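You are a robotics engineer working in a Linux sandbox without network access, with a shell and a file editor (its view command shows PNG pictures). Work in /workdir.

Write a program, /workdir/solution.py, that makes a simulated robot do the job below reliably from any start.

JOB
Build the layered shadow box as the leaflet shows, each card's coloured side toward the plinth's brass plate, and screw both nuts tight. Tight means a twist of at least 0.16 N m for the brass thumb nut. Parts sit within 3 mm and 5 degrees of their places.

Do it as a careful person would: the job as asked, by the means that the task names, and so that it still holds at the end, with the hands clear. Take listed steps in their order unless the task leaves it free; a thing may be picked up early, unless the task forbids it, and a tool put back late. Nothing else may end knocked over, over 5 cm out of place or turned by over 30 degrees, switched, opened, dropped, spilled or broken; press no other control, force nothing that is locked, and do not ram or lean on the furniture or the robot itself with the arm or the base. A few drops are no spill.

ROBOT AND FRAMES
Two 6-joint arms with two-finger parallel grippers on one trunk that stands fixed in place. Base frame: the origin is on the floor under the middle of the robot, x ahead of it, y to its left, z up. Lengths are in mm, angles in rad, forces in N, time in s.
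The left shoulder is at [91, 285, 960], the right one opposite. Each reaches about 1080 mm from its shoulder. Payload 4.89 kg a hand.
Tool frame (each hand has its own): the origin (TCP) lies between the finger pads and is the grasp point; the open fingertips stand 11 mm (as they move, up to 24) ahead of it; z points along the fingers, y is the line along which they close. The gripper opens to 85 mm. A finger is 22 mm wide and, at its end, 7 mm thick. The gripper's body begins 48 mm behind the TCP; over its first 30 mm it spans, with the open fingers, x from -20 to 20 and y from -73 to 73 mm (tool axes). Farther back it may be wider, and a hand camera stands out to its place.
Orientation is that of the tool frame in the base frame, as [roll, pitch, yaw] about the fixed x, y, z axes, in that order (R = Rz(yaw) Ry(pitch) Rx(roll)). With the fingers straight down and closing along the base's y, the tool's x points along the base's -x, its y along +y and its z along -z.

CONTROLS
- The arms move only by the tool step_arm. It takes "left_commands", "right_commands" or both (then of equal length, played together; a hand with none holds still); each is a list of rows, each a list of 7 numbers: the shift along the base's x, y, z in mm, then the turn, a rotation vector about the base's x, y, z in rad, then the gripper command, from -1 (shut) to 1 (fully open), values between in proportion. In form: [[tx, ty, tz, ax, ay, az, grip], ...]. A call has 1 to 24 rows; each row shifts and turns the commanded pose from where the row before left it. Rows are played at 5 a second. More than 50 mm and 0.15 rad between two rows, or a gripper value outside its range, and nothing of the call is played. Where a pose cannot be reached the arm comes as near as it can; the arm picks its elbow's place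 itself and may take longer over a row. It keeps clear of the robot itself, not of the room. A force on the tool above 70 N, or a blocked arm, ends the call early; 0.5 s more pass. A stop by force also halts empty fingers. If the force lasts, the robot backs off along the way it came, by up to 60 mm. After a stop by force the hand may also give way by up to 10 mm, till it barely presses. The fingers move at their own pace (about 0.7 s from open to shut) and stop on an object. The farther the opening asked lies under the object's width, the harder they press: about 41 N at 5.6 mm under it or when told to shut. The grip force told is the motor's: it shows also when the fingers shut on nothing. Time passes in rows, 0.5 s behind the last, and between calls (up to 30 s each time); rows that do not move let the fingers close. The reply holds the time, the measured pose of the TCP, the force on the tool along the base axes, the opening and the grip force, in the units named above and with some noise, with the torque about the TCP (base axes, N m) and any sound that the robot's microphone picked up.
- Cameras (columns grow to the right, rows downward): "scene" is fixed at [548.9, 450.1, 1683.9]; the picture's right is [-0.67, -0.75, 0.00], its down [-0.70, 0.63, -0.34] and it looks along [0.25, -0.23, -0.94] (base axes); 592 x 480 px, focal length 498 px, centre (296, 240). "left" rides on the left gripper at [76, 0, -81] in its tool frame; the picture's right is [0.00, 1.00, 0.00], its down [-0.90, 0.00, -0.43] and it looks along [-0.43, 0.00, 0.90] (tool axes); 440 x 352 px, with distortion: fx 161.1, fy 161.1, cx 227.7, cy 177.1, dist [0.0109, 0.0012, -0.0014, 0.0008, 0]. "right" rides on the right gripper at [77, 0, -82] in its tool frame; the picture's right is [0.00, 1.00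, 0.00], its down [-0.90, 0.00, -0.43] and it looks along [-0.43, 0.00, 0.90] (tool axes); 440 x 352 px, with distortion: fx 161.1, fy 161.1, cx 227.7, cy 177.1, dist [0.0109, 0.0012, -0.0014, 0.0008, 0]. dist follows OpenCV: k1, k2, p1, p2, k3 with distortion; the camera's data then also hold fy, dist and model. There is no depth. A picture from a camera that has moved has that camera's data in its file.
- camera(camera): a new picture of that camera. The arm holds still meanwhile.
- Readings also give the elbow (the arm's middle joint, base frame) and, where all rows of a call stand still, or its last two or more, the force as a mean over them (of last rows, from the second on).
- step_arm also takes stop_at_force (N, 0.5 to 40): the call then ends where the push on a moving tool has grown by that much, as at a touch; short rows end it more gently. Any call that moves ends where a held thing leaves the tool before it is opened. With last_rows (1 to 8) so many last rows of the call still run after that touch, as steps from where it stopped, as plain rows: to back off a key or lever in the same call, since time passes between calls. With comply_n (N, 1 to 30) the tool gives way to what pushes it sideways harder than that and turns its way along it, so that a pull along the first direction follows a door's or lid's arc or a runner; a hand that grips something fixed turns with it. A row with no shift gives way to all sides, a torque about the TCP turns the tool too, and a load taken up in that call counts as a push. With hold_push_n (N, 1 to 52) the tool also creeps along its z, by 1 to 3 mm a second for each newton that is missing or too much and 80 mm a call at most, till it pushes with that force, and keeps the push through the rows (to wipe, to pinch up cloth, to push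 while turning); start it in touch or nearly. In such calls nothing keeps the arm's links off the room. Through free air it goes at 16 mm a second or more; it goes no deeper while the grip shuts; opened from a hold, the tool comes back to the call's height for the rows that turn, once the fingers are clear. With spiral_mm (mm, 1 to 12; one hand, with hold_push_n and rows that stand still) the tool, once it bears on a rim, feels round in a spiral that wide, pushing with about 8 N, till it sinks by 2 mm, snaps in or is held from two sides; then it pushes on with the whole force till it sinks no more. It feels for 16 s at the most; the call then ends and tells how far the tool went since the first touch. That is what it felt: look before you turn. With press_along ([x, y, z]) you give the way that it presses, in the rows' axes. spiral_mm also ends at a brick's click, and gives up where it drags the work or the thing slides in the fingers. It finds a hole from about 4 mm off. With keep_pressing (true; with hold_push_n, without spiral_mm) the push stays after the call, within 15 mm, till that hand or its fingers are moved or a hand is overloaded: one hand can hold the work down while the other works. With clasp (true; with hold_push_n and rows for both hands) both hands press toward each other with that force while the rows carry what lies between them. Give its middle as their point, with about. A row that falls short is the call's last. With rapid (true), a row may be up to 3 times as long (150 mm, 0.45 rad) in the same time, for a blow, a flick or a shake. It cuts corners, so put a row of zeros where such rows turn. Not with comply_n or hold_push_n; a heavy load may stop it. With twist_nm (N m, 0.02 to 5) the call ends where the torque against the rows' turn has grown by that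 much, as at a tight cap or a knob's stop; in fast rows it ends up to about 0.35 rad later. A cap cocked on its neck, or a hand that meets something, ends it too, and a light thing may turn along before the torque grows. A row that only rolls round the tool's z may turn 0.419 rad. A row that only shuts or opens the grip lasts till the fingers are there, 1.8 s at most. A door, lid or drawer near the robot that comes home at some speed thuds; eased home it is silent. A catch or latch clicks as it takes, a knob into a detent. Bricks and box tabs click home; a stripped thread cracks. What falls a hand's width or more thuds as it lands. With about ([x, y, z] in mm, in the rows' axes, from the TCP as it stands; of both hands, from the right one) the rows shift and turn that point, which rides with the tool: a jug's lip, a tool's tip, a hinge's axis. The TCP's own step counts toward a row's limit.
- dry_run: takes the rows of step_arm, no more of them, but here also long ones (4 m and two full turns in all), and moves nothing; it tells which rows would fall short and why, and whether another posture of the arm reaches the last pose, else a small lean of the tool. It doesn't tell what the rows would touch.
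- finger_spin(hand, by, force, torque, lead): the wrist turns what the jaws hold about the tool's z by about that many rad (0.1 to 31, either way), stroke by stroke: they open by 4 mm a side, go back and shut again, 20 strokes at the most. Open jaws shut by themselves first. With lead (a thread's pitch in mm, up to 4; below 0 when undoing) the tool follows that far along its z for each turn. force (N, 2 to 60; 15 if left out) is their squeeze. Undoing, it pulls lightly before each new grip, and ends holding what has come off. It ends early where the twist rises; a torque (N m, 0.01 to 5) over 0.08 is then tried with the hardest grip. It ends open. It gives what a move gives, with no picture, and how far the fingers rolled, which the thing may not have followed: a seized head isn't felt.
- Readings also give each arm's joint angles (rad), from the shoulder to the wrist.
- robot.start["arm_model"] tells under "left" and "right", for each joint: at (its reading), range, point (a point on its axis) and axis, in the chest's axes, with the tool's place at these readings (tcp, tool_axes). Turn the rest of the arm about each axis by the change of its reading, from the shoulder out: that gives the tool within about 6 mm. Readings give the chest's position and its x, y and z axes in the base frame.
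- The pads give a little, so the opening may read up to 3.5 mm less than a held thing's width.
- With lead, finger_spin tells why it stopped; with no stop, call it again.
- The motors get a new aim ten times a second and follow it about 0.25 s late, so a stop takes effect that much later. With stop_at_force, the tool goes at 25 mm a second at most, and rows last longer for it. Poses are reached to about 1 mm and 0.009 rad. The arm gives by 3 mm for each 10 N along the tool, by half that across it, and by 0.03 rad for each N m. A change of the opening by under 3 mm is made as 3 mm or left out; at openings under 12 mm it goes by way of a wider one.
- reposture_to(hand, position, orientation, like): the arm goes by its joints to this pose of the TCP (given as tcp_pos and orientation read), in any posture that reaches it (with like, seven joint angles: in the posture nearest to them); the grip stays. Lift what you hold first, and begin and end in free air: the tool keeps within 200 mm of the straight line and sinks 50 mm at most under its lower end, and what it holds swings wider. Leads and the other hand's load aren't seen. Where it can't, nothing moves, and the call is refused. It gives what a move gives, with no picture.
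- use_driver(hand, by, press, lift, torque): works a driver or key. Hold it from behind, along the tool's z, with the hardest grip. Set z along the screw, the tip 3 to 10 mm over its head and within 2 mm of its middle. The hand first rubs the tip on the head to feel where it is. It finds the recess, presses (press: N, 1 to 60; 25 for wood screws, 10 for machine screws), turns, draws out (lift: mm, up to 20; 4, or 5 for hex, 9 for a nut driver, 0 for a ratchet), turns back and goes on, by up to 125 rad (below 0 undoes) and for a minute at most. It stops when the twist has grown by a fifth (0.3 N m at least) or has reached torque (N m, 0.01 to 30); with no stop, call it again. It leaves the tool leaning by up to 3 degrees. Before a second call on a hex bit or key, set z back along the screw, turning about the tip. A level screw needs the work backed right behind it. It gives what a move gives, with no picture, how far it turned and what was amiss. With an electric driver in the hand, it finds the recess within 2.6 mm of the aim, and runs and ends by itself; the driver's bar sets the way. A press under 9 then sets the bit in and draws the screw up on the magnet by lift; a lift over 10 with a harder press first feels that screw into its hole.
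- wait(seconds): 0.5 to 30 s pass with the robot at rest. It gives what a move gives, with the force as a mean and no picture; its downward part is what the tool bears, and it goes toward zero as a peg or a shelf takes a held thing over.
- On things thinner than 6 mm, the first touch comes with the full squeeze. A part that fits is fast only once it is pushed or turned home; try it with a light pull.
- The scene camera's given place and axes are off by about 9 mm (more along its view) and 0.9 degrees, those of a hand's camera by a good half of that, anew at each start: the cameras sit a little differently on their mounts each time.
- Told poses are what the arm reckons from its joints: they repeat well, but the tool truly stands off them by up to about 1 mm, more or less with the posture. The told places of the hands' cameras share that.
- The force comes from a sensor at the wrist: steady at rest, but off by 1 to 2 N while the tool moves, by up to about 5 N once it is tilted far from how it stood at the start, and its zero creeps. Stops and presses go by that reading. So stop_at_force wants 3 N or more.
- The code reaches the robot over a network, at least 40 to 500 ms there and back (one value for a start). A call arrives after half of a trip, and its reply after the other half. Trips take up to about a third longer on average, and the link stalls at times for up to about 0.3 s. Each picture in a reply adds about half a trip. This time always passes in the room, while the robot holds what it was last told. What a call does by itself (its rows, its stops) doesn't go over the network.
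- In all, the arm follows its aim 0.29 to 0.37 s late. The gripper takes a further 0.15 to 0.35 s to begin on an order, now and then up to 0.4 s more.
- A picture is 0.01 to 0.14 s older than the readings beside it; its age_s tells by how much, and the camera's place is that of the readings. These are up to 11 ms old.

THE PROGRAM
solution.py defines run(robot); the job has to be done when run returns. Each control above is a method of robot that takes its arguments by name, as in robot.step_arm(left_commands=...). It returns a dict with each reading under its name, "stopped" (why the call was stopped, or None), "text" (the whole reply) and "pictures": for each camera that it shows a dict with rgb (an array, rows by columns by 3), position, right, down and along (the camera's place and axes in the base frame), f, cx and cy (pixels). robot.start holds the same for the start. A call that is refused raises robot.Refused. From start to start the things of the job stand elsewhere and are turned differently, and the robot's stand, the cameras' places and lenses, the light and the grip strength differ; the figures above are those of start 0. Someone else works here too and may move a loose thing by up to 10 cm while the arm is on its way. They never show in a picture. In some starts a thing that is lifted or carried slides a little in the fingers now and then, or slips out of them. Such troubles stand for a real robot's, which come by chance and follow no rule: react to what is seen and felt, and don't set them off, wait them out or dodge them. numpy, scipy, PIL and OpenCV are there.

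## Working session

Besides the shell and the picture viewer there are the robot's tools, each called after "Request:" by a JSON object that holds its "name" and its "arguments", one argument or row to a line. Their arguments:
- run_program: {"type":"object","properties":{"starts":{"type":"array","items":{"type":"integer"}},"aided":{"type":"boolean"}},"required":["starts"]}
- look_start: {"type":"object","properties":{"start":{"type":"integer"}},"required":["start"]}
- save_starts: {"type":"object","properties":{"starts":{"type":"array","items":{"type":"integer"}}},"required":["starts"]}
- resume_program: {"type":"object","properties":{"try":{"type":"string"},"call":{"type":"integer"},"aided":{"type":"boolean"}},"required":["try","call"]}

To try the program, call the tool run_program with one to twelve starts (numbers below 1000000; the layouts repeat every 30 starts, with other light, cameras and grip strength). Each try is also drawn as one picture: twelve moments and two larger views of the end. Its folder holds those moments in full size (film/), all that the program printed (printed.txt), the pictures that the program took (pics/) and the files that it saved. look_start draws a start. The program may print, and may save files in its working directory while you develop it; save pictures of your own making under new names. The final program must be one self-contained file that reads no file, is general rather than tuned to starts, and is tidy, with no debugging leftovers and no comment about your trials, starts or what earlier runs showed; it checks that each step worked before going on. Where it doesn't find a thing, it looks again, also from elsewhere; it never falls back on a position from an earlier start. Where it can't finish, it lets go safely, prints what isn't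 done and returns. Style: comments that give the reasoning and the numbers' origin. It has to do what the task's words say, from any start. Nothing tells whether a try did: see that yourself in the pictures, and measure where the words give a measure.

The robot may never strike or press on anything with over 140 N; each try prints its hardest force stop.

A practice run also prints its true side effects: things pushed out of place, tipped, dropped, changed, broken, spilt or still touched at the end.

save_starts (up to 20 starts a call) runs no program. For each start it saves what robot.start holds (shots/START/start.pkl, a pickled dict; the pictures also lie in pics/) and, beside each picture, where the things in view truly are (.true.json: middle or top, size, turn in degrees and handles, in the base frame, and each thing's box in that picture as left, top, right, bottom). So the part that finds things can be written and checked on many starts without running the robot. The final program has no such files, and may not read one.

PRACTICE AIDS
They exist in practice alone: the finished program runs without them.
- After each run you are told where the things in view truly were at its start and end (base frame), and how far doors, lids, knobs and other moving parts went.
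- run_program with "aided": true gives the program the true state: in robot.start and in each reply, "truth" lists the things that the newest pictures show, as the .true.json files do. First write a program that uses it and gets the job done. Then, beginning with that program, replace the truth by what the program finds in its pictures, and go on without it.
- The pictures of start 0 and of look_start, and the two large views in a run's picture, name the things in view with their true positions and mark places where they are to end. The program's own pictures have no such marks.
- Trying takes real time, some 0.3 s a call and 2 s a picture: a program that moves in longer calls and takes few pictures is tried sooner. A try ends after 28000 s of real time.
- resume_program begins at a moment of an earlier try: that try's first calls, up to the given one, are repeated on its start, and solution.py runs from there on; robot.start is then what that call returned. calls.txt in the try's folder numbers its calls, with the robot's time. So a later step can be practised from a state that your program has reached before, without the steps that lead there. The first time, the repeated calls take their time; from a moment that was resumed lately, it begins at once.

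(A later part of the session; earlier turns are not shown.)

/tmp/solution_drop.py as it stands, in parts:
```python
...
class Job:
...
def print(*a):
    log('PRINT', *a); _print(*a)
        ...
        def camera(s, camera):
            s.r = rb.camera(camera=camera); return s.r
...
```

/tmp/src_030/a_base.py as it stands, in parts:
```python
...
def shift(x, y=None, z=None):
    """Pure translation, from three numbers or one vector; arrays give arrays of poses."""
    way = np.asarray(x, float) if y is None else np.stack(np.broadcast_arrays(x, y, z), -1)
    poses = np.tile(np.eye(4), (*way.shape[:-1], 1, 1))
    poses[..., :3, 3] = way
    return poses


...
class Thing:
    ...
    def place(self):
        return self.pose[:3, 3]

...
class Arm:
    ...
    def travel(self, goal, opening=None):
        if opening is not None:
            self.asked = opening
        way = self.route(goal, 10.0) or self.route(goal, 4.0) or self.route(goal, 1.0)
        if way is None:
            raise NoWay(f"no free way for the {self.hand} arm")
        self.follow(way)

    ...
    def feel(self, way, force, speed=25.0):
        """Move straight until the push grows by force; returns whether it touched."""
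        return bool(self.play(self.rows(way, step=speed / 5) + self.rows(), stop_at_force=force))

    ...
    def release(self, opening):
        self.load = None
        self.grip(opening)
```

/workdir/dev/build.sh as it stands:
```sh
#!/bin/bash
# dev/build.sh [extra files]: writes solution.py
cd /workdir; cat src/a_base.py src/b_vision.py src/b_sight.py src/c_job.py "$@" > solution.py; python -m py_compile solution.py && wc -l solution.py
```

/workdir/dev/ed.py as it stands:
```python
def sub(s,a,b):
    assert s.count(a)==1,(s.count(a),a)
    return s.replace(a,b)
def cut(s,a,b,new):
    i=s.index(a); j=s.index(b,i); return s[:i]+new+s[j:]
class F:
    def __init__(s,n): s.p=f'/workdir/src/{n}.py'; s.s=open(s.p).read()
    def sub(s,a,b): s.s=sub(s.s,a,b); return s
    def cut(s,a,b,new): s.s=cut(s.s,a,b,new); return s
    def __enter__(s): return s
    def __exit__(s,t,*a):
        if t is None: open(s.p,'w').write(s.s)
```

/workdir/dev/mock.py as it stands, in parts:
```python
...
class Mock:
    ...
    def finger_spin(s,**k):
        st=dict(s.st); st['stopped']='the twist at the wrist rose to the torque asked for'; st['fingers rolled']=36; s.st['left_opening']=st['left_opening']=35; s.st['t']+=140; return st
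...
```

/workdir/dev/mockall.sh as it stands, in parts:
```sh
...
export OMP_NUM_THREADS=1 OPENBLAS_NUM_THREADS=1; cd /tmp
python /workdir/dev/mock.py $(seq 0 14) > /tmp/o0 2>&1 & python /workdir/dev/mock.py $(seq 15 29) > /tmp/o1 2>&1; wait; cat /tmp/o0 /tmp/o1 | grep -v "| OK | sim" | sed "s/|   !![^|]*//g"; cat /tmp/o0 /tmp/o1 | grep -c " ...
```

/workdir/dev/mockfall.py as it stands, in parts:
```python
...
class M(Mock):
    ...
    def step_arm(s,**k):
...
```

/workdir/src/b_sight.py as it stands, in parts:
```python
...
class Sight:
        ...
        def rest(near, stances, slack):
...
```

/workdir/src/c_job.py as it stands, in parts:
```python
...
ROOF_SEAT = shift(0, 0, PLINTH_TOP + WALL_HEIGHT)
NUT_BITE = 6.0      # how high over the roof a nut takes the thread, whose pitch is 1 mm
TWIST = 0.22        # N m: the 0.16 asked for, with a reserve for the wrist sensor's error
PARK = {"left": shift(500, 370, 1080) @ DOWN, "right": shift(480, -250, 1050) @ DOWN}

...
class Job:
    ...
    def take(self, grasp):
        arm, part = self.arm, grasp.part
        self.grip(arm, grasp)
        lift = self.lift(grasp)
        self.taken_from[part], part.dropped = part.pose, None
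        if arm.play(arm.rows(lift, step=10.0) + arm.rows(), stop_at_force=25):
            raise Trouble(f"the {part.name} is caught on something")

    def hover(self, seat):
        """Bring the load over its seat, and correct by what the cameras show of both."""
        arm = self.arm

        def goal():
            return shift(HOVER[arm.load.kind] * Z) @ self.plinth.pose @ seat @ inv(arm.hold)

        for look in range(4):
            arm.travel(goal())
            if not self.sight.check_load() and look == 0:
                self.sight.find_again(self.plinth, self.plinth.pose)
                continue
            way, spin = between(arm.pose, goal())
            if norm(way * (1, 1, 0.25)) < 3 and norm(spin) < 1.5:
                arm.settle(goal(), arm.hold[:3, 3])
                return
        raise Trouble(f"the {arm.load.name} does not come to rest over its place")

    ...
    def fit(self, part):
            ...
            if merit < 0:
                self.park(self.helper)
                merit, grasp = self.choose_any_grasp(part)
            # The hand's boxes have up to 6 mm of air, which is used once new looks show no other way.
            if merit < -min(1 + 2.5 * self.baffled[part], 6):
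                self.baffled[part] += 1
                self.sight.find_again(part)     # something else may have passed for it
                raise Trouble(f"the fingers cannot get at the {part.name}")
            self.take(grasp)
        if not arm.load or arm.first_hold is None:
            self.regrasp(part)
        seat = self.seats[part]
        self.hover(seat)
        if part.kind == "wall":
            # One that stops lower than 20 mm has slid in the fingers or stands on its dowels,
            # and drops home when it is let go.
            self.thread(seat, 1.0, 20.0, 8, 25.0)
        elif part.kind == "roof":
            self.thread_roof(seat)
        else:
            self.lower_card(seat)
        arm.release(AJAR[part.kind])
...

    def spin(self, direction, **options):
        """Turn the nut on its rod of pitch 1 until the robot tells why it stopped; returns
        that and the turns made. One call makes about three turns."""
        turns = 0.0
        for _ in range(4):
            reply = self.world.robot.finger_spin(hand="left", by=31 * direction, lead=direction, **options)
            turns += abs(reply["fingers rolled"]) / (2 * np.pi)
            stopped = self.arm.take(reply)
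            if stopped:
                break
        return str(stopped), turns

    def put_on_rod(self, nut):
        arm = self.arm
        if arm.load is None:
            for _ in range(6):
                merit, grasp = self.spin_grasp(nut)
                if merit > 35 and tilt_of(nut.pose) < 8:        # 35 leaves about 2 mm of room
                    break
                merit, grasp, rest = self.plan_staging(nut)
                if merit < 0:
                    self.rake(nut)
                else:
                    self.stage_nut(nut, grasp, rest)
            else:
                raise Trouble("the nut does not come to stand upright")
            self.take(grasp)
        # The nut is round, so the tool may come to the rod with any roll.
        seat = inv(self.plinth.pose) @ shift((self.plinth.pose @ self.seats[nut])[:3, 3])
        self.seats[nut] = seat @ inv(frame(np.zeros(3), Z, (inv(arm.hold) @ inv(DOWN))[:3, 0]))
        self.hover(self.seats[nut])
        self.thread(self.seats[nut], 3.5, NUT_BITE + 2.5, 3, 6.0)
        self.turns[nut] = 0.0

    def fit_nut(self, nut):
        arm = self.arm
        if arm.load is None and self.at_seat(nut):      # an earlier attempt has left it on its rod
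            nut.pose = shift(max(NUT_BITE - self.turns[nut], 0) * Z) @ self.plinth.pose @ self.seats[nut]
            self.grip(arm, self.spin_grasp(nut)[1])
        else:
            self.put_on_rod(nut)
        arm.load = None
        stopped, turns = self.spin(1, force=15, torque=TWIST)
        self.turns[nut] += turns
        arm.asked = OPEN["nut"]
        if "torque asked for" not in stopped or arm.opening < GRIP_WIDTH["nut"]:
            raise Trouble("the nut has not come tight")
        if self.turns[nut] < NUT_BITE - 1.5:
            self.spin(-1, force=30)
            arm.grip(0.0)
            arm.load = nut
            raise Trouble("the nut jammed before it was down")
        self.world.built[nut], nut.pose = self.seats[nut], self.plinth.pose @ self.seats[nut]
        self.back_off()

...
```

```bash
cd /workdir; cat > /tmp/e.py <<'E'
exec(open('/workdir/dev/ed.py').read())
with F('c_job') as f:
    f.sub('''        self.take(grasp)
        self.arm.travel(shift(25 * Z) @ rest @ inv(grasp.hold))
        self.arm.feel(-24 * Z, 4, speed=15.0)
        self.arm.release(OPEN["nut"] + 4)
        nut.pose = rest
''','''        arm = self.arm
        try:
            self.take(grasp)
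            arm.travel(shift(25 * Z) @ rest @ inv(grasp.hold))
        finally:
            if arm.load:        # even if it has not got there: this hold is no good for anything else
                arm.feel(min(rest[2, 3] + 1 - nut.place[2], 0) * Z, 4, speed=15.0)
                arm.release(OPEN["nut"] + 4)
        nut.pose = rest
''')
E
python /tmp/e.py; for s in 418 403 396 408; do echo == $s; grep -B2 -A4 "PRINT [TL]" runs/030_start$s/log.txt | cut -c1-150; done; grep -h " spin " runs/030_*/log.txt | cut -c1-70
```

```text
== 418
t=359 #39 height_over_seat 0.5 blue card [855.2 256.1 819. ] yaw -90.0 tilt 0.0 sup 0.48  (1s)
t=367 #40 confirm False green card [859.7 437.8 799. ] yaw -90.0 tilt 0.0 sup 0.26  (0s)
PRINT Trying again, because the green card is not where it was.
t=381 #42 find_again  green card [859.  437.8 799. ] yaw -89.9 tilt 0.8 sup 0.51  (5s)
t=385 #43 confirm True green card [859.9 437.8 799. ] yaw -89.9 tilt 0.3 sup 0.38  (1s)
t=404 #45 check_load True green card [840.8 257.8 936.6] yaw -89.9 tilt 0.1 sup 0.61  (6s)
t=422 #47 height_over_seat 0.5 green card [841.4 256.3 819. ] yaw -89.9 tilt 0.0 sup 0.51  (1s)
--
t=578 #63 confirm False nut [622.3 500.6 756.5] yaw -1.9 tilt 0.0 sup 0.00  (0s)
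t=578 #63 stage_nut raised nut [622.3 500.6 756.5] yaw -1.9 tilt 0.0 sup 0.00  (18s)
PRINT Trying again, because the nut is not where it was.
t=598 #65 match False nut [582.2 517.5 459.7] yaw 174.1 tilt 81.2 sup 0.00  (0s)
t=598 #65 match True nut [655.2 446.3 756.5] yaw 0.8 tilt 0.0 sup 0.91  (0s)
t=604 #67 match True nut [655.5 446.1 756.5] yaw 0.1 tilt 0.0 sup 0.89  (1s)
t=604 #67 hunt True nut [655.5 446.1 756.5] yaw 0.1 tilt 0.0 sup 0.89  (6s)
--
t=859 #74 thread  nut [856.7 186.8 889.7] yaw -9.1 tilt 0.2 sup 0.89  (5s)
t=1019 #74 spin ('o the torque asked for', 6.0)  sup 0.89  (267s)
PRINT The shadow box is built and both nuts are tight.
== 403
t=257 #27 confirm True purple card [929.5 487.5 799. ] yaw -90.0 tilt 0.3 sup 0.43  (1s)
   t=268.3 stopped: stopped in row 4 (left hand): the held thing left the tool; the commanded pose is now the  tcp [929.9 484.7 877. ]
PRINT Looking for it, because the purple card slipped out of the fingers.
t=282 #29 find_again  purple card [927.3 488.1 799. ] yaw -89.9 tilt 1.6 sup 0.65  (6s)
t=285 #30 confirm True purple card [927.7 488.1 799. ] yaw -89.9 tilt 1.4 sup 0.43  (1s)
t=310 #32 check_load True purple card [824.2 321.8 937.1] yaw 85.8 tilt 0.2 sup 0.63  (7s)
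t=327 #34 height_over_seat 0.1 purple card [823.8 321.8 819. ] yaw 85.8 tilt 0.0 sup 0.75  (1s)
--
t=604 #62 confirm False nut [685.7 549.2 756.5] yaw 0.1 tilt 0.0 sup 0.00  (0s)
t=604 #62 stage_nut raised nut [685.7 549.2 756.5] yaw 0.1 tilt 0.0 sup 0.00  (16s)
PRINT Trying again, because the nut is not where it was.
t=612 #64 match False nut [706.1 500.9 774.5] yaw -97.1 tilt 90.9 sup 0.00  (0s)
t=612 #64 match True nut [681.3 475.6 756.5] yaw -0.6 tilt 0.0 sup 0.87  (0s)
t=618 #66 match True nut [681.  475.4 756.5] yaw 0.1 tilt 0.0 sup 0.91  (0s)
t=618 #66 hunt True nut [681.  475.4 756.5] yaw 0.1 tilt 0.0 sup 0.91  (5s)
--
t=852 #72 confirm True nut [669.5 305.7 756.5] yaw -1.5 tilt 0.0 sup 0.93  (0s)
   t=863.7 stopped: stopped in row 6 (left hand): the held thing left the tool; the commanded pose is now the  tcp [738.5 269.5 927.4]
PRINT Looking for it, because the nut slipped out of the fingers.
t=874 #74 match False nut [763.6 228.9 878.7] yaw 43.7 tilt 40.2 sup 0.00  (0s)
t=874 #74 match True nut [718.7 239.4 756.9] yaw 180.0 tilt 178.2 sup 0.92  (0s)
t=879 #76 match True nut [718.4 238.6 756.9] yaw -180.0 tilt 178.0 sup 0.91  (0s)
t=879 #76 hunt True nut [718.4 238.6 756.9] yaw -180.0 tilt 178.0 sup 0.91  (4s)
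--
t=992 #84 thread  nut [834.  251.  890.5] yaw 0.3 tilt 0.3 sup 0.85  (22s)
t=1152 #84 spin ('o the torque asked for', 6.0)  sup 0.85  (326s)
PRINT The shadow box is built and both nuts are tight.
== 396
t=505 #53 height_over_seat 0.5 clear pane [812.7 255.  819. ] yaw -90.1 tilt 0.0 sup 0.61  (2s)
t=530 #54 confirm False roof [698.9 225.3 768. ] yaw 89.8 tilt 0.0 sup 0.49  (1s)
PRINT Trying again, because the roof is not where it was.
t=540 #56 find_again  roof [698.9 203.4 768. ] yaw 89.7 tilt 0.0 sup 0.78  (5s)
t=544 #57 confirm True roof [698.8 203.4 768. ] yaw 89.9 tilt 0.0 sup 0.74  (1s)
t=574 #59 check_load True roof [854.8 254.8 924.6] yaw -90.2 tilt 0.5 sup 0.55  (6s)
t=595 #59 thread_roof  roof [854.9 254.8 891.3] yaw -90.2 tilt 0.1 sup 0.55  (11s)
--
t=941 #73 thread  nut [855.7 186.4 890.6] yaw 0.6 tilt 0.4 sup 0.89  (9s)
t=1106 #73 spin ('o the torque asked for', 6.1)  sup 0.89  (309s)
PRINT The shadow box is built and both nuts are tight.
== 408
t=416 #41 height_over_seat 0.0 blue card [864.  259.5 819. ] yaw -92.0 tilt 0.0 sup 0.47  (1s)
t=424 #42 confirm True green card [859.7 438.4 799. ] yaw -89.9 tilt 0.5 sup 0.41  (1s)
PRINT Looking for it, because the green card slipped out of the fingers.
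t=452 #44 find_again  green card [859.3 440.1 799. ] yaw -90.0 tilt 0.3 sup 0.59  (6s)
t=456 #45 confirm True green card [859.9 440.1 799. ] yaw -90.1 tilt 1.1 sup 0.32  (0s)
t=474 #47 check_load True green card [849.4 260.8 934.4] yaw -92.0 tilt 0.3 sup 0.50  (8s)
t=495 #49 height_over_seat 0.4 green card [849.8 259.7 819. ] yaw -92.1 tilt 0.0 sup 0.47  (2s)
--
t=1027 #77 thread  nut [866.4 328.9 891.5] yaw 0.2 tilt 0.3 sup 0.87  (9s)
t=1192 #77 spin ('o the torque asked for', 6.0)  sup 0.87  (330s)
PRINT The shadow box is built and both nuts are tight.
t=763 #61 spin ('o the torque asked for', 6.9)  sup 0.84  (336s)
t=1036 #66 spin ('o the torque asked for', 6.5)  sup 0.87  (403s)
t=877 #68 spin ('o the torque asked for', 6.0)  sup 0.90  (239s)
t=1106 #73 spin ('o the torque asked for', 6.1)  sup 0.89  (309s)
t=855 #65 spin ('o the torque asked for', 6.0)  sup 0.89  (265s)
t=1095 #71 spin ('o the torque asked for', 6.0)  sup 0.92  (315s)
t=817 #68 spin ('o the torque asked for', 6.4)  sup 0.85  (267s)
t=1152 #84 spin ('o the torque asked for', 6.0)  sup 0.85  (326s)
t=813 #70 spin ('o the torque asked for', 6.0)  sup 0.84  (241s)
t=1040 #75 spin ('o the torque asked for', 6.0)  sup 0.88  (326s)
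t=921 #69 spin ('o the torque asked for', 6.1)  sup 0.85  (259s)
t=1192 #77 spin ('o the torque asked for', 6.0)  sup 0.87  (330s)
t=714 #58 spin ('o the torque asked for', 6.0)  sup 0.85  (268s)
t=948 #63 spin ('o the torque asked for', 6.0)  sup 0.84  (279s)
t=721 #61 spin ('o the torque asked for', 6.0)  sup 0.87  (262s)
t=962 #66 spin ('o the torque asked for', 6.0)  sup 0.89  (312s)
t=829 #72 spin ('o the torque asked for', 6.1)  sup 0.89  (250s)
t=1019 #74 spin ('o the torque asked for', 6.0)  sup 0.89  (267s)
```

```bash
cd /workdir; tail -7 runs/030_start409/calls.txt; cat > solution.py <<'E'
import numpy as np
np.set_printoptions(precision=3,suppress=True,linewidth=200)
def run(robot):
    print(robot.start['text'][:400].replace('\n',' | '))
    r=robot.step_arm(left_commands=[[0,0,0,0,0,0,-1]])
    out=[]
    for k in range(14):
        r=robot.step_arm(left_commands=[[0,0,0,0,0,0.015,-1]]+[[0,0,0,0,0,0,-1]]*2)
        out.append((r['left_orientation'][2],r['left_wrist_torque'][2]))
    print('undoing: yaw, twist',out)
E
```

```text
333 781.5 s step_arm
334 847.4 s finger_spin
335 911.8 s finger_spin
336 947.5 s finger_spin
337 949.2 s step_arm
338 950.4 s step_arm
339 953.6 s step_arm
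```

Request:
{"name": "resume_program", "arguments": {
  "try": "030_start409",
  "call": 336
}}

```text
start 409: the program ran to its end; ended at 969 s after 15 calls; force stops 0; side effects: scene nut1 is still touched; picture: runs/032_start409/film.png
truly, at the start (base frame, mm): weighted plinth middle [855.0, 355.0, 820.0], turned -90.0 degrees; grooved side wall middle [719.0, 173.0, 799.0], turned 180.0 degrees; grooved side wall middle [659.0, 173.0, 799.0], turned 0.0 degrees; yellow sky card middle [790.0, 537.0, 799.0], turned -90.0 degrees; pink mountain card middle [795.0, 173.0, 799.0], turned -90.0 degrees; purple hill card middle [930.0, 537.0, 799.0], turned -90.0 degrees; blue sail card middle [930.0, 173.0, 799.0], turned -90.0 degrees; green tree card middle [860.0, 537.0, 799.0], turned -90.0 degrees; black grass card middle [720.0, 537.0, 799.0], turned -90.0 degrees; clear pane middle [862.0, 173.0, 799.0], turned -90.0 degrees; crested roof middle [694.0, 355.0, 768.0], turned -90.0 degrees; brass thumb nut middle [682.0, 505.0, 756.0], turned 76.0 degrees; brass thumb nut middle [601.0, 549.0, 751.0], turned -105.0 degrees
truly, at the end (base frame, mm): weighted plinth middle [855.0, 355.0, 820.0], turned -89.0 degrees; grooved side wall middle [855.0, 288.0, 819.0], turned 91.0 degrees; grooved side wall middle [854.0, 422.0, 819.0], turned -90.0 degrees; yellow sky card middle [896.0, 355.0, 819.0], turned -90.0 degrees; pink mountain card middle [883.0, 355.0, 819.0], turned -90.0 degrees; purple hill card middle [869.0, 355.0, 819.0], turned -90.0 degrees; blue sail card middle [855.0, 355.0, 819.0], turned -90.0 degrees; green tree card middle [841.0, 355.0, 819.0], turned -90.0 degrees; black grass card middle [826.0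, 355.0, 819.0], turned -90.0 degrees; clear pane middle [812.0, 355.0, 819.0], turned -90.0 degrees; crested roof middle [854.0, 356.0, 889.0], turned 91.0 degrees; brass thumb nut middle [854.0, 425.0, 885.0], turned 36.0 degrees; brass thumb nut middle [855.0, 285.0, 885.0], turned 107.0 degrees; cream project board middle [790.0, 355.0, 754.0], turned -90.0 degrees; shadow box leaflet middle [1079.0, 355.0, 873.0], turned -90.0 degrees; red hole punch knob middle [820.0, -440.0, 848.0], slid to -0.0 (shut 0.0, open 12.0)
truly, parts that move: red hole punch knob slides from 0 (shut) to 12 (open) mm: -0 at the start, -0 to -0 on the way, -0 at the end
t: 947.5 | left_tcp_pos: [854.3, 285.0, 906.4] | left_orientation: [-3.129, -0.007, -2.737] | left_ft_force: [-0.2, -0.4, -0.6] | left_mean force: [-0.26, -0.51, -0.92] | left_wrist_torque: [0.08, -0.02, -0.01] | left_opening: 35.6 | left_finger_force: 0.0 | left_joint angles: [-0.003, 0.834, 0.0, 0.988, 1.819, 1.557, 0.403] | left_elbow: [374.7, 413.9, 1246.2] | right_tcp_pos: [480.5, -249.9, 1050.5] | right_orientati
undoing: yaw, twist [(-2.728, -0.04), (-2.712, -0.07), (-2.698, -0.11), (-2.683, -0.1), (-2.667, -0.11), (-2.653, -0.15), (-2.639, -0.14), (-2.623, -0.15), (-2.609, -0.15), (-2.595, -0.14), (-2.582, -0.15), (-2.566, -0.17), (-2.55, -0.14), (-2.534, -0.12)]
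```

```bash
cd /workdir; cat > solution.py <<'E'
import numpy as np
def nut(robot):
    c=robot.camera(camera='left')
    return [t['yaw'] for t in c.get('truth',[]) if 'nut' in t['name'] and t['centre'][1]<300],[t['yaw'] for t in c.get('truth',[]) if 'plinth' in t['name']]
def run(robot):
    r=robot.step_arm(left_commands=[[0,0,0,0,0,0,-1]])
    print('gripped',r['left_wrist_torque'],nut(robot))
    for k in range(22):
        r=robot.step_arm(left_commands=[[0,0,0,0,0,-0.03,-1]]+[[0,0,0,0,0,0,-1]]*2)
        snd=[l for l in r['text'].split('\n') if 'sound' in l or 'crack' in l]
        print(round(np.degrees(r['left_orientation'][2]),1),r['left_wrist_torque'][2],nut(robot),snd)
E
```

```text
(no output)
```

Request:
{"name": "resume_program", "arguments": {
  "try": "030_start409",
  "call": 336,
  "aided": true
}}

```text
start 409: the program ran to its end; ended at 986 s after 46 calls; force stops 0; side effects: scene nut1 is still touched; picture: runs/033_start409/film.png
truly, at the start (base frame, mm): weighted plinth middle [855.0, 355.0, 820.0], turned -90.0 degrees; grooved side wall middle [719.0, 173.0, 799.0], turned 180.0 degrees; grooved side wall middle [659.0, 173.0, 799.0], turned 0.0 degrees; yellow sky card middle [790.0, 537.0, 799.0], turned -90.0 degrees; pink mountain card middle [795.0, 173.0, 799.0], turned -90.0 degrees; purple hill card middle [930.0, 537.0, 799.0], turned -90.0 degrees; blue sail card middle [930.0, 173.0, 799.0], turned -90.0 degrees; green tree card middle [860.0, 537.0, 799.0], turned -90.0 degrees; black grass card middle [720.0, 537.0, 799.0], turned -90.0 degrees; clear pane middle [862.0, 173.0, 799.0], turned -90.0 degrees; crested roof middle [694.0, 355.0, 768.0], turned -90.0 degrees; brass thumb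 nut middle [682.0, 505.0, 756.0], turned 76.0 degrees; brass thumb nut middle [601.0, 549.0, 751.0], turned -105.0 degrees
truly, at the end (base frame, mm): weighted plinth middle [855.0, 355.0, 820.0], turned -90.0 degrees; grooved side wall middle [855.0, 288.0, 819.0], turned 91.0 degrees; grooved side wall middle [854.0, 422.0, 819.0], turned -90.0 degrees; yellow sky card middle [896.0, 355.0, 819.0], turned -90.0 degrees; pink mountain card middle [883.0, 355.0, 819.0], turned -90.0 degrees; purple hill card middle [869.0, 355.0, 819.0], turned -90.0 degrees; blue sail card middle [855.0, 355.0, 819.0], turned -90.0 degrees; green tree card middle [841.0, 355.0, 819.0], turned -90.0 degrees; black grass card middle [826.0, 355.0, 819.0], turned -90.0 degrees; clear pane middle [812.0, 355.0, 819.0], turned -90.0 degrees; crested roof middle [854.0, 356.0, 889.0], turned 90.0 degrees; brass thumb nut middle [854.0, 425.0, 885.0], turned 36.0 degrees; brass thumb nut middle [855.0, 285.0, 885.0], turned 97.0 degrees; cream project board middle [790.0, 355.0, 754.0], turned -90.0 degrees; shadow box leaflet middle [1079.0, 355.0, 873.0], turned -90.0 degrees; red hole punch knob middle [820.0, -440.0, 848.0], slid to -0.0 (shut 0.0, open 12.0)
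truly, parts that move: red hole punch knob slides from 0 (shut) to 12 (open) mm: -0 at the start, -0 to -0 on the way, -0 at the end
gripped [-0.03, -0.06, 0.03] ([101.0], [-89.0])
-158.4 0.21 ([100.0], [-89.0]) []
-160.1 0.18 ([100.0], [-90.0]) []
-161.7 0.19 ([100.0], [-90.0]) []
-163.5 0.15 ([100.0], [-90.0]) []
-165.1 0.17 ([99.0], [-90.0]) []
-166.9 0.1 ([99.0], [-90.0]) []
-168.8 0.13 ([99.0], [-90.0]) []
-170.3 0.12 ([99.0], [-90.0]) []
-172.2 0.1 ([99.0], [-90.0]) []
-173.8 0.11 ([99.0], [-90.0]) []
-175.7 0.04 ([99.0], [-90.0]) []
-177.2 0.05 ([99.0], [-90.0]) []
-179.2 0.0 ([99.0], [-90.0]) []
179.3 0.02 ([99.0], [-90.0]) []
177.4 -0.02 ([99.0], [-90.0]) []
175.7 0.05 ([99.0], [-90.0]) []
173.9 0.1 ([99.0], [-90.0]) []
172.5 0.17 ([98.0], [-90.0]) []
170.6 0.19 ([98.0], [-90.0]) []
169.0 0.21 ([98.0], [-90.0]) []
167.5 0.14 ([98.0], [-90.0]) []
165.7 0.16 ([97.0], [-90.0]) []
```

```bash
cd /workdir; cat > solution.py <<'E'
import numpy as np
def nut(robot):
    c=robot.camera(camera='left')
    return [t['yaw'] for t in c.get('truth',[]) if 'nut' in t['name'] and t['centre'][1]<300],[t['yaw'] for t in c.get('truth',[]) if 'plinth' in t['name']]
def run(robot):
    print(nut(robot))
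    for tq in (0.16,0.19,0.22,0.22,0.26,0.30,0.36,0.45):
        r=robot.finger_spin(hand='left',by=3,force=15,torque=tq,lead=1)
        extra=[l for l in r['text'].split('\n') if not l.startswith(('left_','right_','t:','chest'))]
        print(tq,nut(robot),extra)
E
```

```text
(no output)
```

Request:
{"name": "resume_program", "arguments": {
  "try": "030_start409",
  "call": 336,
  "aided": true
}}

```text
start 409: the program ran to its end; ended at 1098 s after 17 calls; force stops 0; side effects: none; picture: runs/034_start409/film.png
truly, at the start (base frame, mm): weighted plinth middle [855.0, 355.0, 820.0], turned -90.0 degrees; grooved side wall middle [719.0, 173.0, 799.0], turned 180.0 degrees; grooved side wall middle [659.0, 173.0, 799.0], turned 0.0 degrees; yellow sky card middle [790.0, 537.0, 799.0], turned -90.0 degrees; pink mountain card middle [795.0, 173.0, 799.0], turned -90.0 degrees; purple hill card middle [930.0, 537.0, 799.0], turned -90.0 degrees; blue sail card middle [930.0, 173.0, 799.0], turned -90.0 degrees; green tree card middle [860.0, 537.0, 799.0], turned -90.0 degrees; black grass card middle [720.0, 537.0, 799.0], turned -90.0 degrees; clear pane middle [862.0, 173.0, 799.0], turned -90.0 degrees; crested roof middle [694.0, 355.0, 768.0], turned -90.0 degrees; brass thumb nut middle [682.0, 505.0, 756.0], turned 76.0 degrees; brass thumb nut middle [601.0, 549.0, 751.0], turned -105.0 degrees
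truly, at the end (base frame, mm): weighted plinth middle [855.0, 355.0, 820.0], turned -90.0 degrees; grooved side wall middle [855.0, 288.0, 819.0], turned 90.0 degrees; grooved side wall middle [855.0, 422.0, 819.0], turned -90.0 degrees; yellow sky card middle [897.0, 355.0, 819.0], turned -90.0 degrees; pink mountain card middle [883.0, 355.0, 819.0], turned -90.0 degrees; purple hill card middle [869.0, 355.0, 819.0], turned -90.0 degrees; blue sail card middle [855.0, 354.0, 819.0], turned -90.0 degrees; green tree card middle [841.0, 354.0, 819.0], turned -90.0 degrees; black grass card middle [827.0, 354.0, 819.0], turned -90.0 degrees; clear pane middle [812.0, 355.0, 819.0], turned -90.0 degrees; crested roof middle [854.0, 355.0, 889.0], turned 90.0 degrees; brass thumb nut middle [855.0, 425.0, 885.0], turned 36.0 degrees; brass thumb nut middle [855.0, 285.0, 885.0], turned 96.0 degrees; cream project board middle [790.0, 355.0, 754.0], turned -90.0 degrees; shadow box leaflet middle [1079.0, 355.0, 873.0], turned -90.0 degrees; red hole punch knob middle [820.0, -440.0, 848.0], slid to -0.0 (shut 0.0, open 12.0)
truly, parts that move: red hole punch knob slides from 0 (shut) to 12 (open) mm: -0 at the start, -0 to -0 on the way, -0 at the end
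([101.0], [-89.0])
0.16 ([101.0], [-89.0]) ['fingers rolled: 0.0', 'strokes: 2', 'stopped: the twist at the wrist rose to the torque asked for']
0.19 ([100.0], [-89.0]) ['fingers rolled: 0.0', 'strokes: 2', 'stopped: the twist at the wrist rose to the torque asked for']
0.22 ([99.0], [-90.0]) ['fingers rolled: 3.002', 'strokes: 3']
0.22 ([99.0], [-90.0]) ['fingers rolled: 0.017', 'strokes: 2', 'stopped: the twist at the wrist rose to the torque asked for']
0.26 ([98.0], [-90.0]) ['fingers rolled: 2.635', 'strokes: 4', 'stopped: the twist at the wrist rose to the torque asked for']
0.3 ([97.0], [-90.0]) ['fingers rolled: 3.002', 'strokes: 3']
0.36 ([97.0], [-90.0]) ['fingers rolled: 3.002', 'strokes: 3']
0.45 ([96.0], [-90.0]) ['fingers rolled: 3.002', 'strokes: 3']
```

```bash
cd /workdir; export OMP_NUM_THREADS=1 OPENBLAS_NUM_THREADS=1; cat > /tmp/e.py <<'E'
exec(open('/workdir/dev/ed.py').read())
with F('c_job') as f:
    f.sub('''TWIST = 0.22        # N m: the 0.16 asked for, with a reserve for the wrist sensor's error
''','''TWISTS = 0.22, 0.18     # N m: the 0.16 asked for, with a large and a small reserve for the wrist's sensor
''')
    f.sub('''NUT_BITE = 6.0      # how''','''NUT_BITE = 6.0          # how''')
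    f.cut('''    def spin(self, direction, **options):''','''    def put_on_rod''','''    def spin(self, nut, direction):
        """Turn the nut on its rod of pitch 1 until the robot tells why it stopped, and return
        that. One call makes about three turns."""
        for _ in range(5):
            # Turns past the thread's end mean that the pads slip on the knurl, so less is asked.
            twist = float(np.interp(self.turns[nut] - NUT_BITE, (1, 7), TWISTS))
            options = {"force": 15, "torque": twist} if direction > 0 else {"force": 30}
            reply = self.world.robot.finger_spin(hand="left", by=31 * direction, lead=direction, **options)
            self.turns[nut] += direction * abs(reply["fingers rolled"]) / (2 * np.pi)
            stopped = self.arm.take(reply)
            if stopped:
                break
        return str(stopped)

''')
    f.sub('''        stopped, turns = self.spin(1, force=15, torque=TWIST)
        self.turns[nut] += turns
''','''        stopped = self.spin(nut, 1)
''')
    f.sub('''            self.spin(-1, force=30)
''','''            self.spin(nut, -1)
''')
E
python /tmp/e.py; grep -n "def spin(" -B3 -A62 src/c_job.py; cat dev/ed.py
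```

```text
843-                    raise
844-                self.world.things.remove(nut)       # it is looked for again when less is in the way
845-
846:    def spin(self, nut, direction):
847-        """Turn the nut on its rod of pitch 1 until the robot tells why it stopped, and return
848-        that. One call makes about three turns."""
849-        for _ in range(5):
850-            # Turns past the thread's end mean that the pads slip on the knurl, so less is asked.
851-            twist = float(np.interp(self.turns[nut] - NUT_BITE, (1, 7), TWISTS))
852-            options = {"force": 15, "torque": twist} if direction > 0 else {"force": 30}
853-            reply = self.world.robot.finger_spin(hand="left", by=31 * direction, lead=direction, **options)
854-            self.turns[nut] += direction * abs(reply["fingers rolled"]) / (2 * np.pi)
855-            stopped = self.arm.take(reply)
856-            if stopped:
857-                break
858-        return str(stopped)
859-
860-    def put_on_rod(self, nut):
861-        arm = self.arm
862-        if arm.load is None:
863-            for _ in range(6):
864-                merit, grasp = self.spin_grasp(nut)
865-                if merit > 35 and tilt_of(nut.pose) < 8:        # 35 leaves about 2 mm of room
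866-                    break
867-                merit, grasp, rest = self.plan_staging(nut)
868-                if merit < 0:
869-                    self.rake(nut)
870-                else:
871-                    self.stage_nut(nut, grasp, rest)
872-            else:
873-                raise Trouble("the nut does not come to stand upright")
874-            self.take(grasp)
875-        # The nut is round, so the tool may come to the rod with any roll.
876-        seat = inv(self.plinth.pose) @ shift((self.plinth.pose @ self.seats[nut])[:3, 3])
877-        self.seats[nut] = seat @ inv(frame(np.zeros(3), Z, (inv(arm.hold) @ inv(DOWN))[:3, 0]))
878-        self.hover(self.seats[nut])
879-        self.thread(self.seats[nut], 3.5, NUT_BITE + 2.5, 3, 6.0)
880-        self.turns[nut] = 0.0
881-
882-    def fit_nut(self, nut):
883-        arm = self.arm
884-        if arm.load is None and self.at_seat(nut):      # an earlier attempt has left it on its rod
885-            nut.pose = shift(max(NUT_BITE - self.turns[nut], 0) * Z) @ self.plinth.pose @ self.seats[nut]
886-            self.grip(arm, self.spin_grasp(nut)[1])
887-        else:
888-            self.put_on_rod(nut)
889-        arm.load = None
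890-        stopped = self.spin(nut, 1)
891-        arm.asked = OPEN["nut"]
892-        if "torque asked for" not in stopped or arm.opening < GRIP_WIDTH["nut"]:
893-            raise Trouble("the nut has not come tight")
894-        if self.turns[nut] < NUT_BITE - 1.5:
895-            self.spin(nut, -1)
896-            arm.grip(0.0)
897-            arm.load = nut
898-            raise Trouble("the nut jammed before it was down")
899-        self.world.built[nut], nut.pose = self.seats[nut], self.plinth.pose @ self.seats[nut]
900-        self.back_off()
901-
902-    # -- all of it
903-
904-    def build(self):
905-        world, sight = self.world, self.sight
906-        self.park(self.helper)
907-        sight.survey()
908-        shoulder = Posture(1, DOWN[None]).shoulder
def sub(s,a,b):
    assert s.count(a)==1,(s.count(a),a)
    return s.replace(a,b)
def cut(s,a,b,new):
    i=s.index(a); j=s.index(b,i); return s[:i]+new+s[j:]
class F:
    def __init__(s,n): s.p=f'/workdir/src/{n}.py'; s.s=open(s.p).read()
    def sub(s,a,b): s.s=sub(s.s,a,b); return s
    def cut(s,a,b,new): s.s=cut(s.s,a,b,new); return s
    def __enter__(s): return s
    def __exit__(s,t,*a):
        if t is None: open(s.p,'w').write(s.s)
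```

```bash
cd /tmp; export OMP_NUM_THREADS=1 OPENBLAS_NUM_THREADS=1; (python /workdir/dev/mock.py 1 6 28 > /tmp/o0 2>&1 & python /workdir/dev/mock.py 18 3 8 > /tmp/o1 2>&1; wait); cat /tmp/o0 /tmp/o1 | sed "s/|   !![^|]*//g" | cut -c1-220; cd /workdir; dev/build.sh dev/spy.py; rm -rf /tmp/src_035; cp -r src /tmp/src_035
```

```text
== start 1   at nut [650. 395. 749.] 0 0 | OK | sim 733.6 calls 214 cpu 38.2
== start 6 | OK | sim 724.0 calls 210 cpu 39.3
== start 28   at nut [650. 395. 749.] 0 0 | OK | sim 709.1 calls 205 cpu 28.4
== start 18   at plinth [860. 255. 749.] 0 1 | OK | sim 755.1 calls 223 cpu 44.2
== start 3 | OK | sim 714.2 calls 206 cpu 35.9
== start 8 | OK | sim 713.2 calls 206 cpu 31.6
2892 solution.py
```

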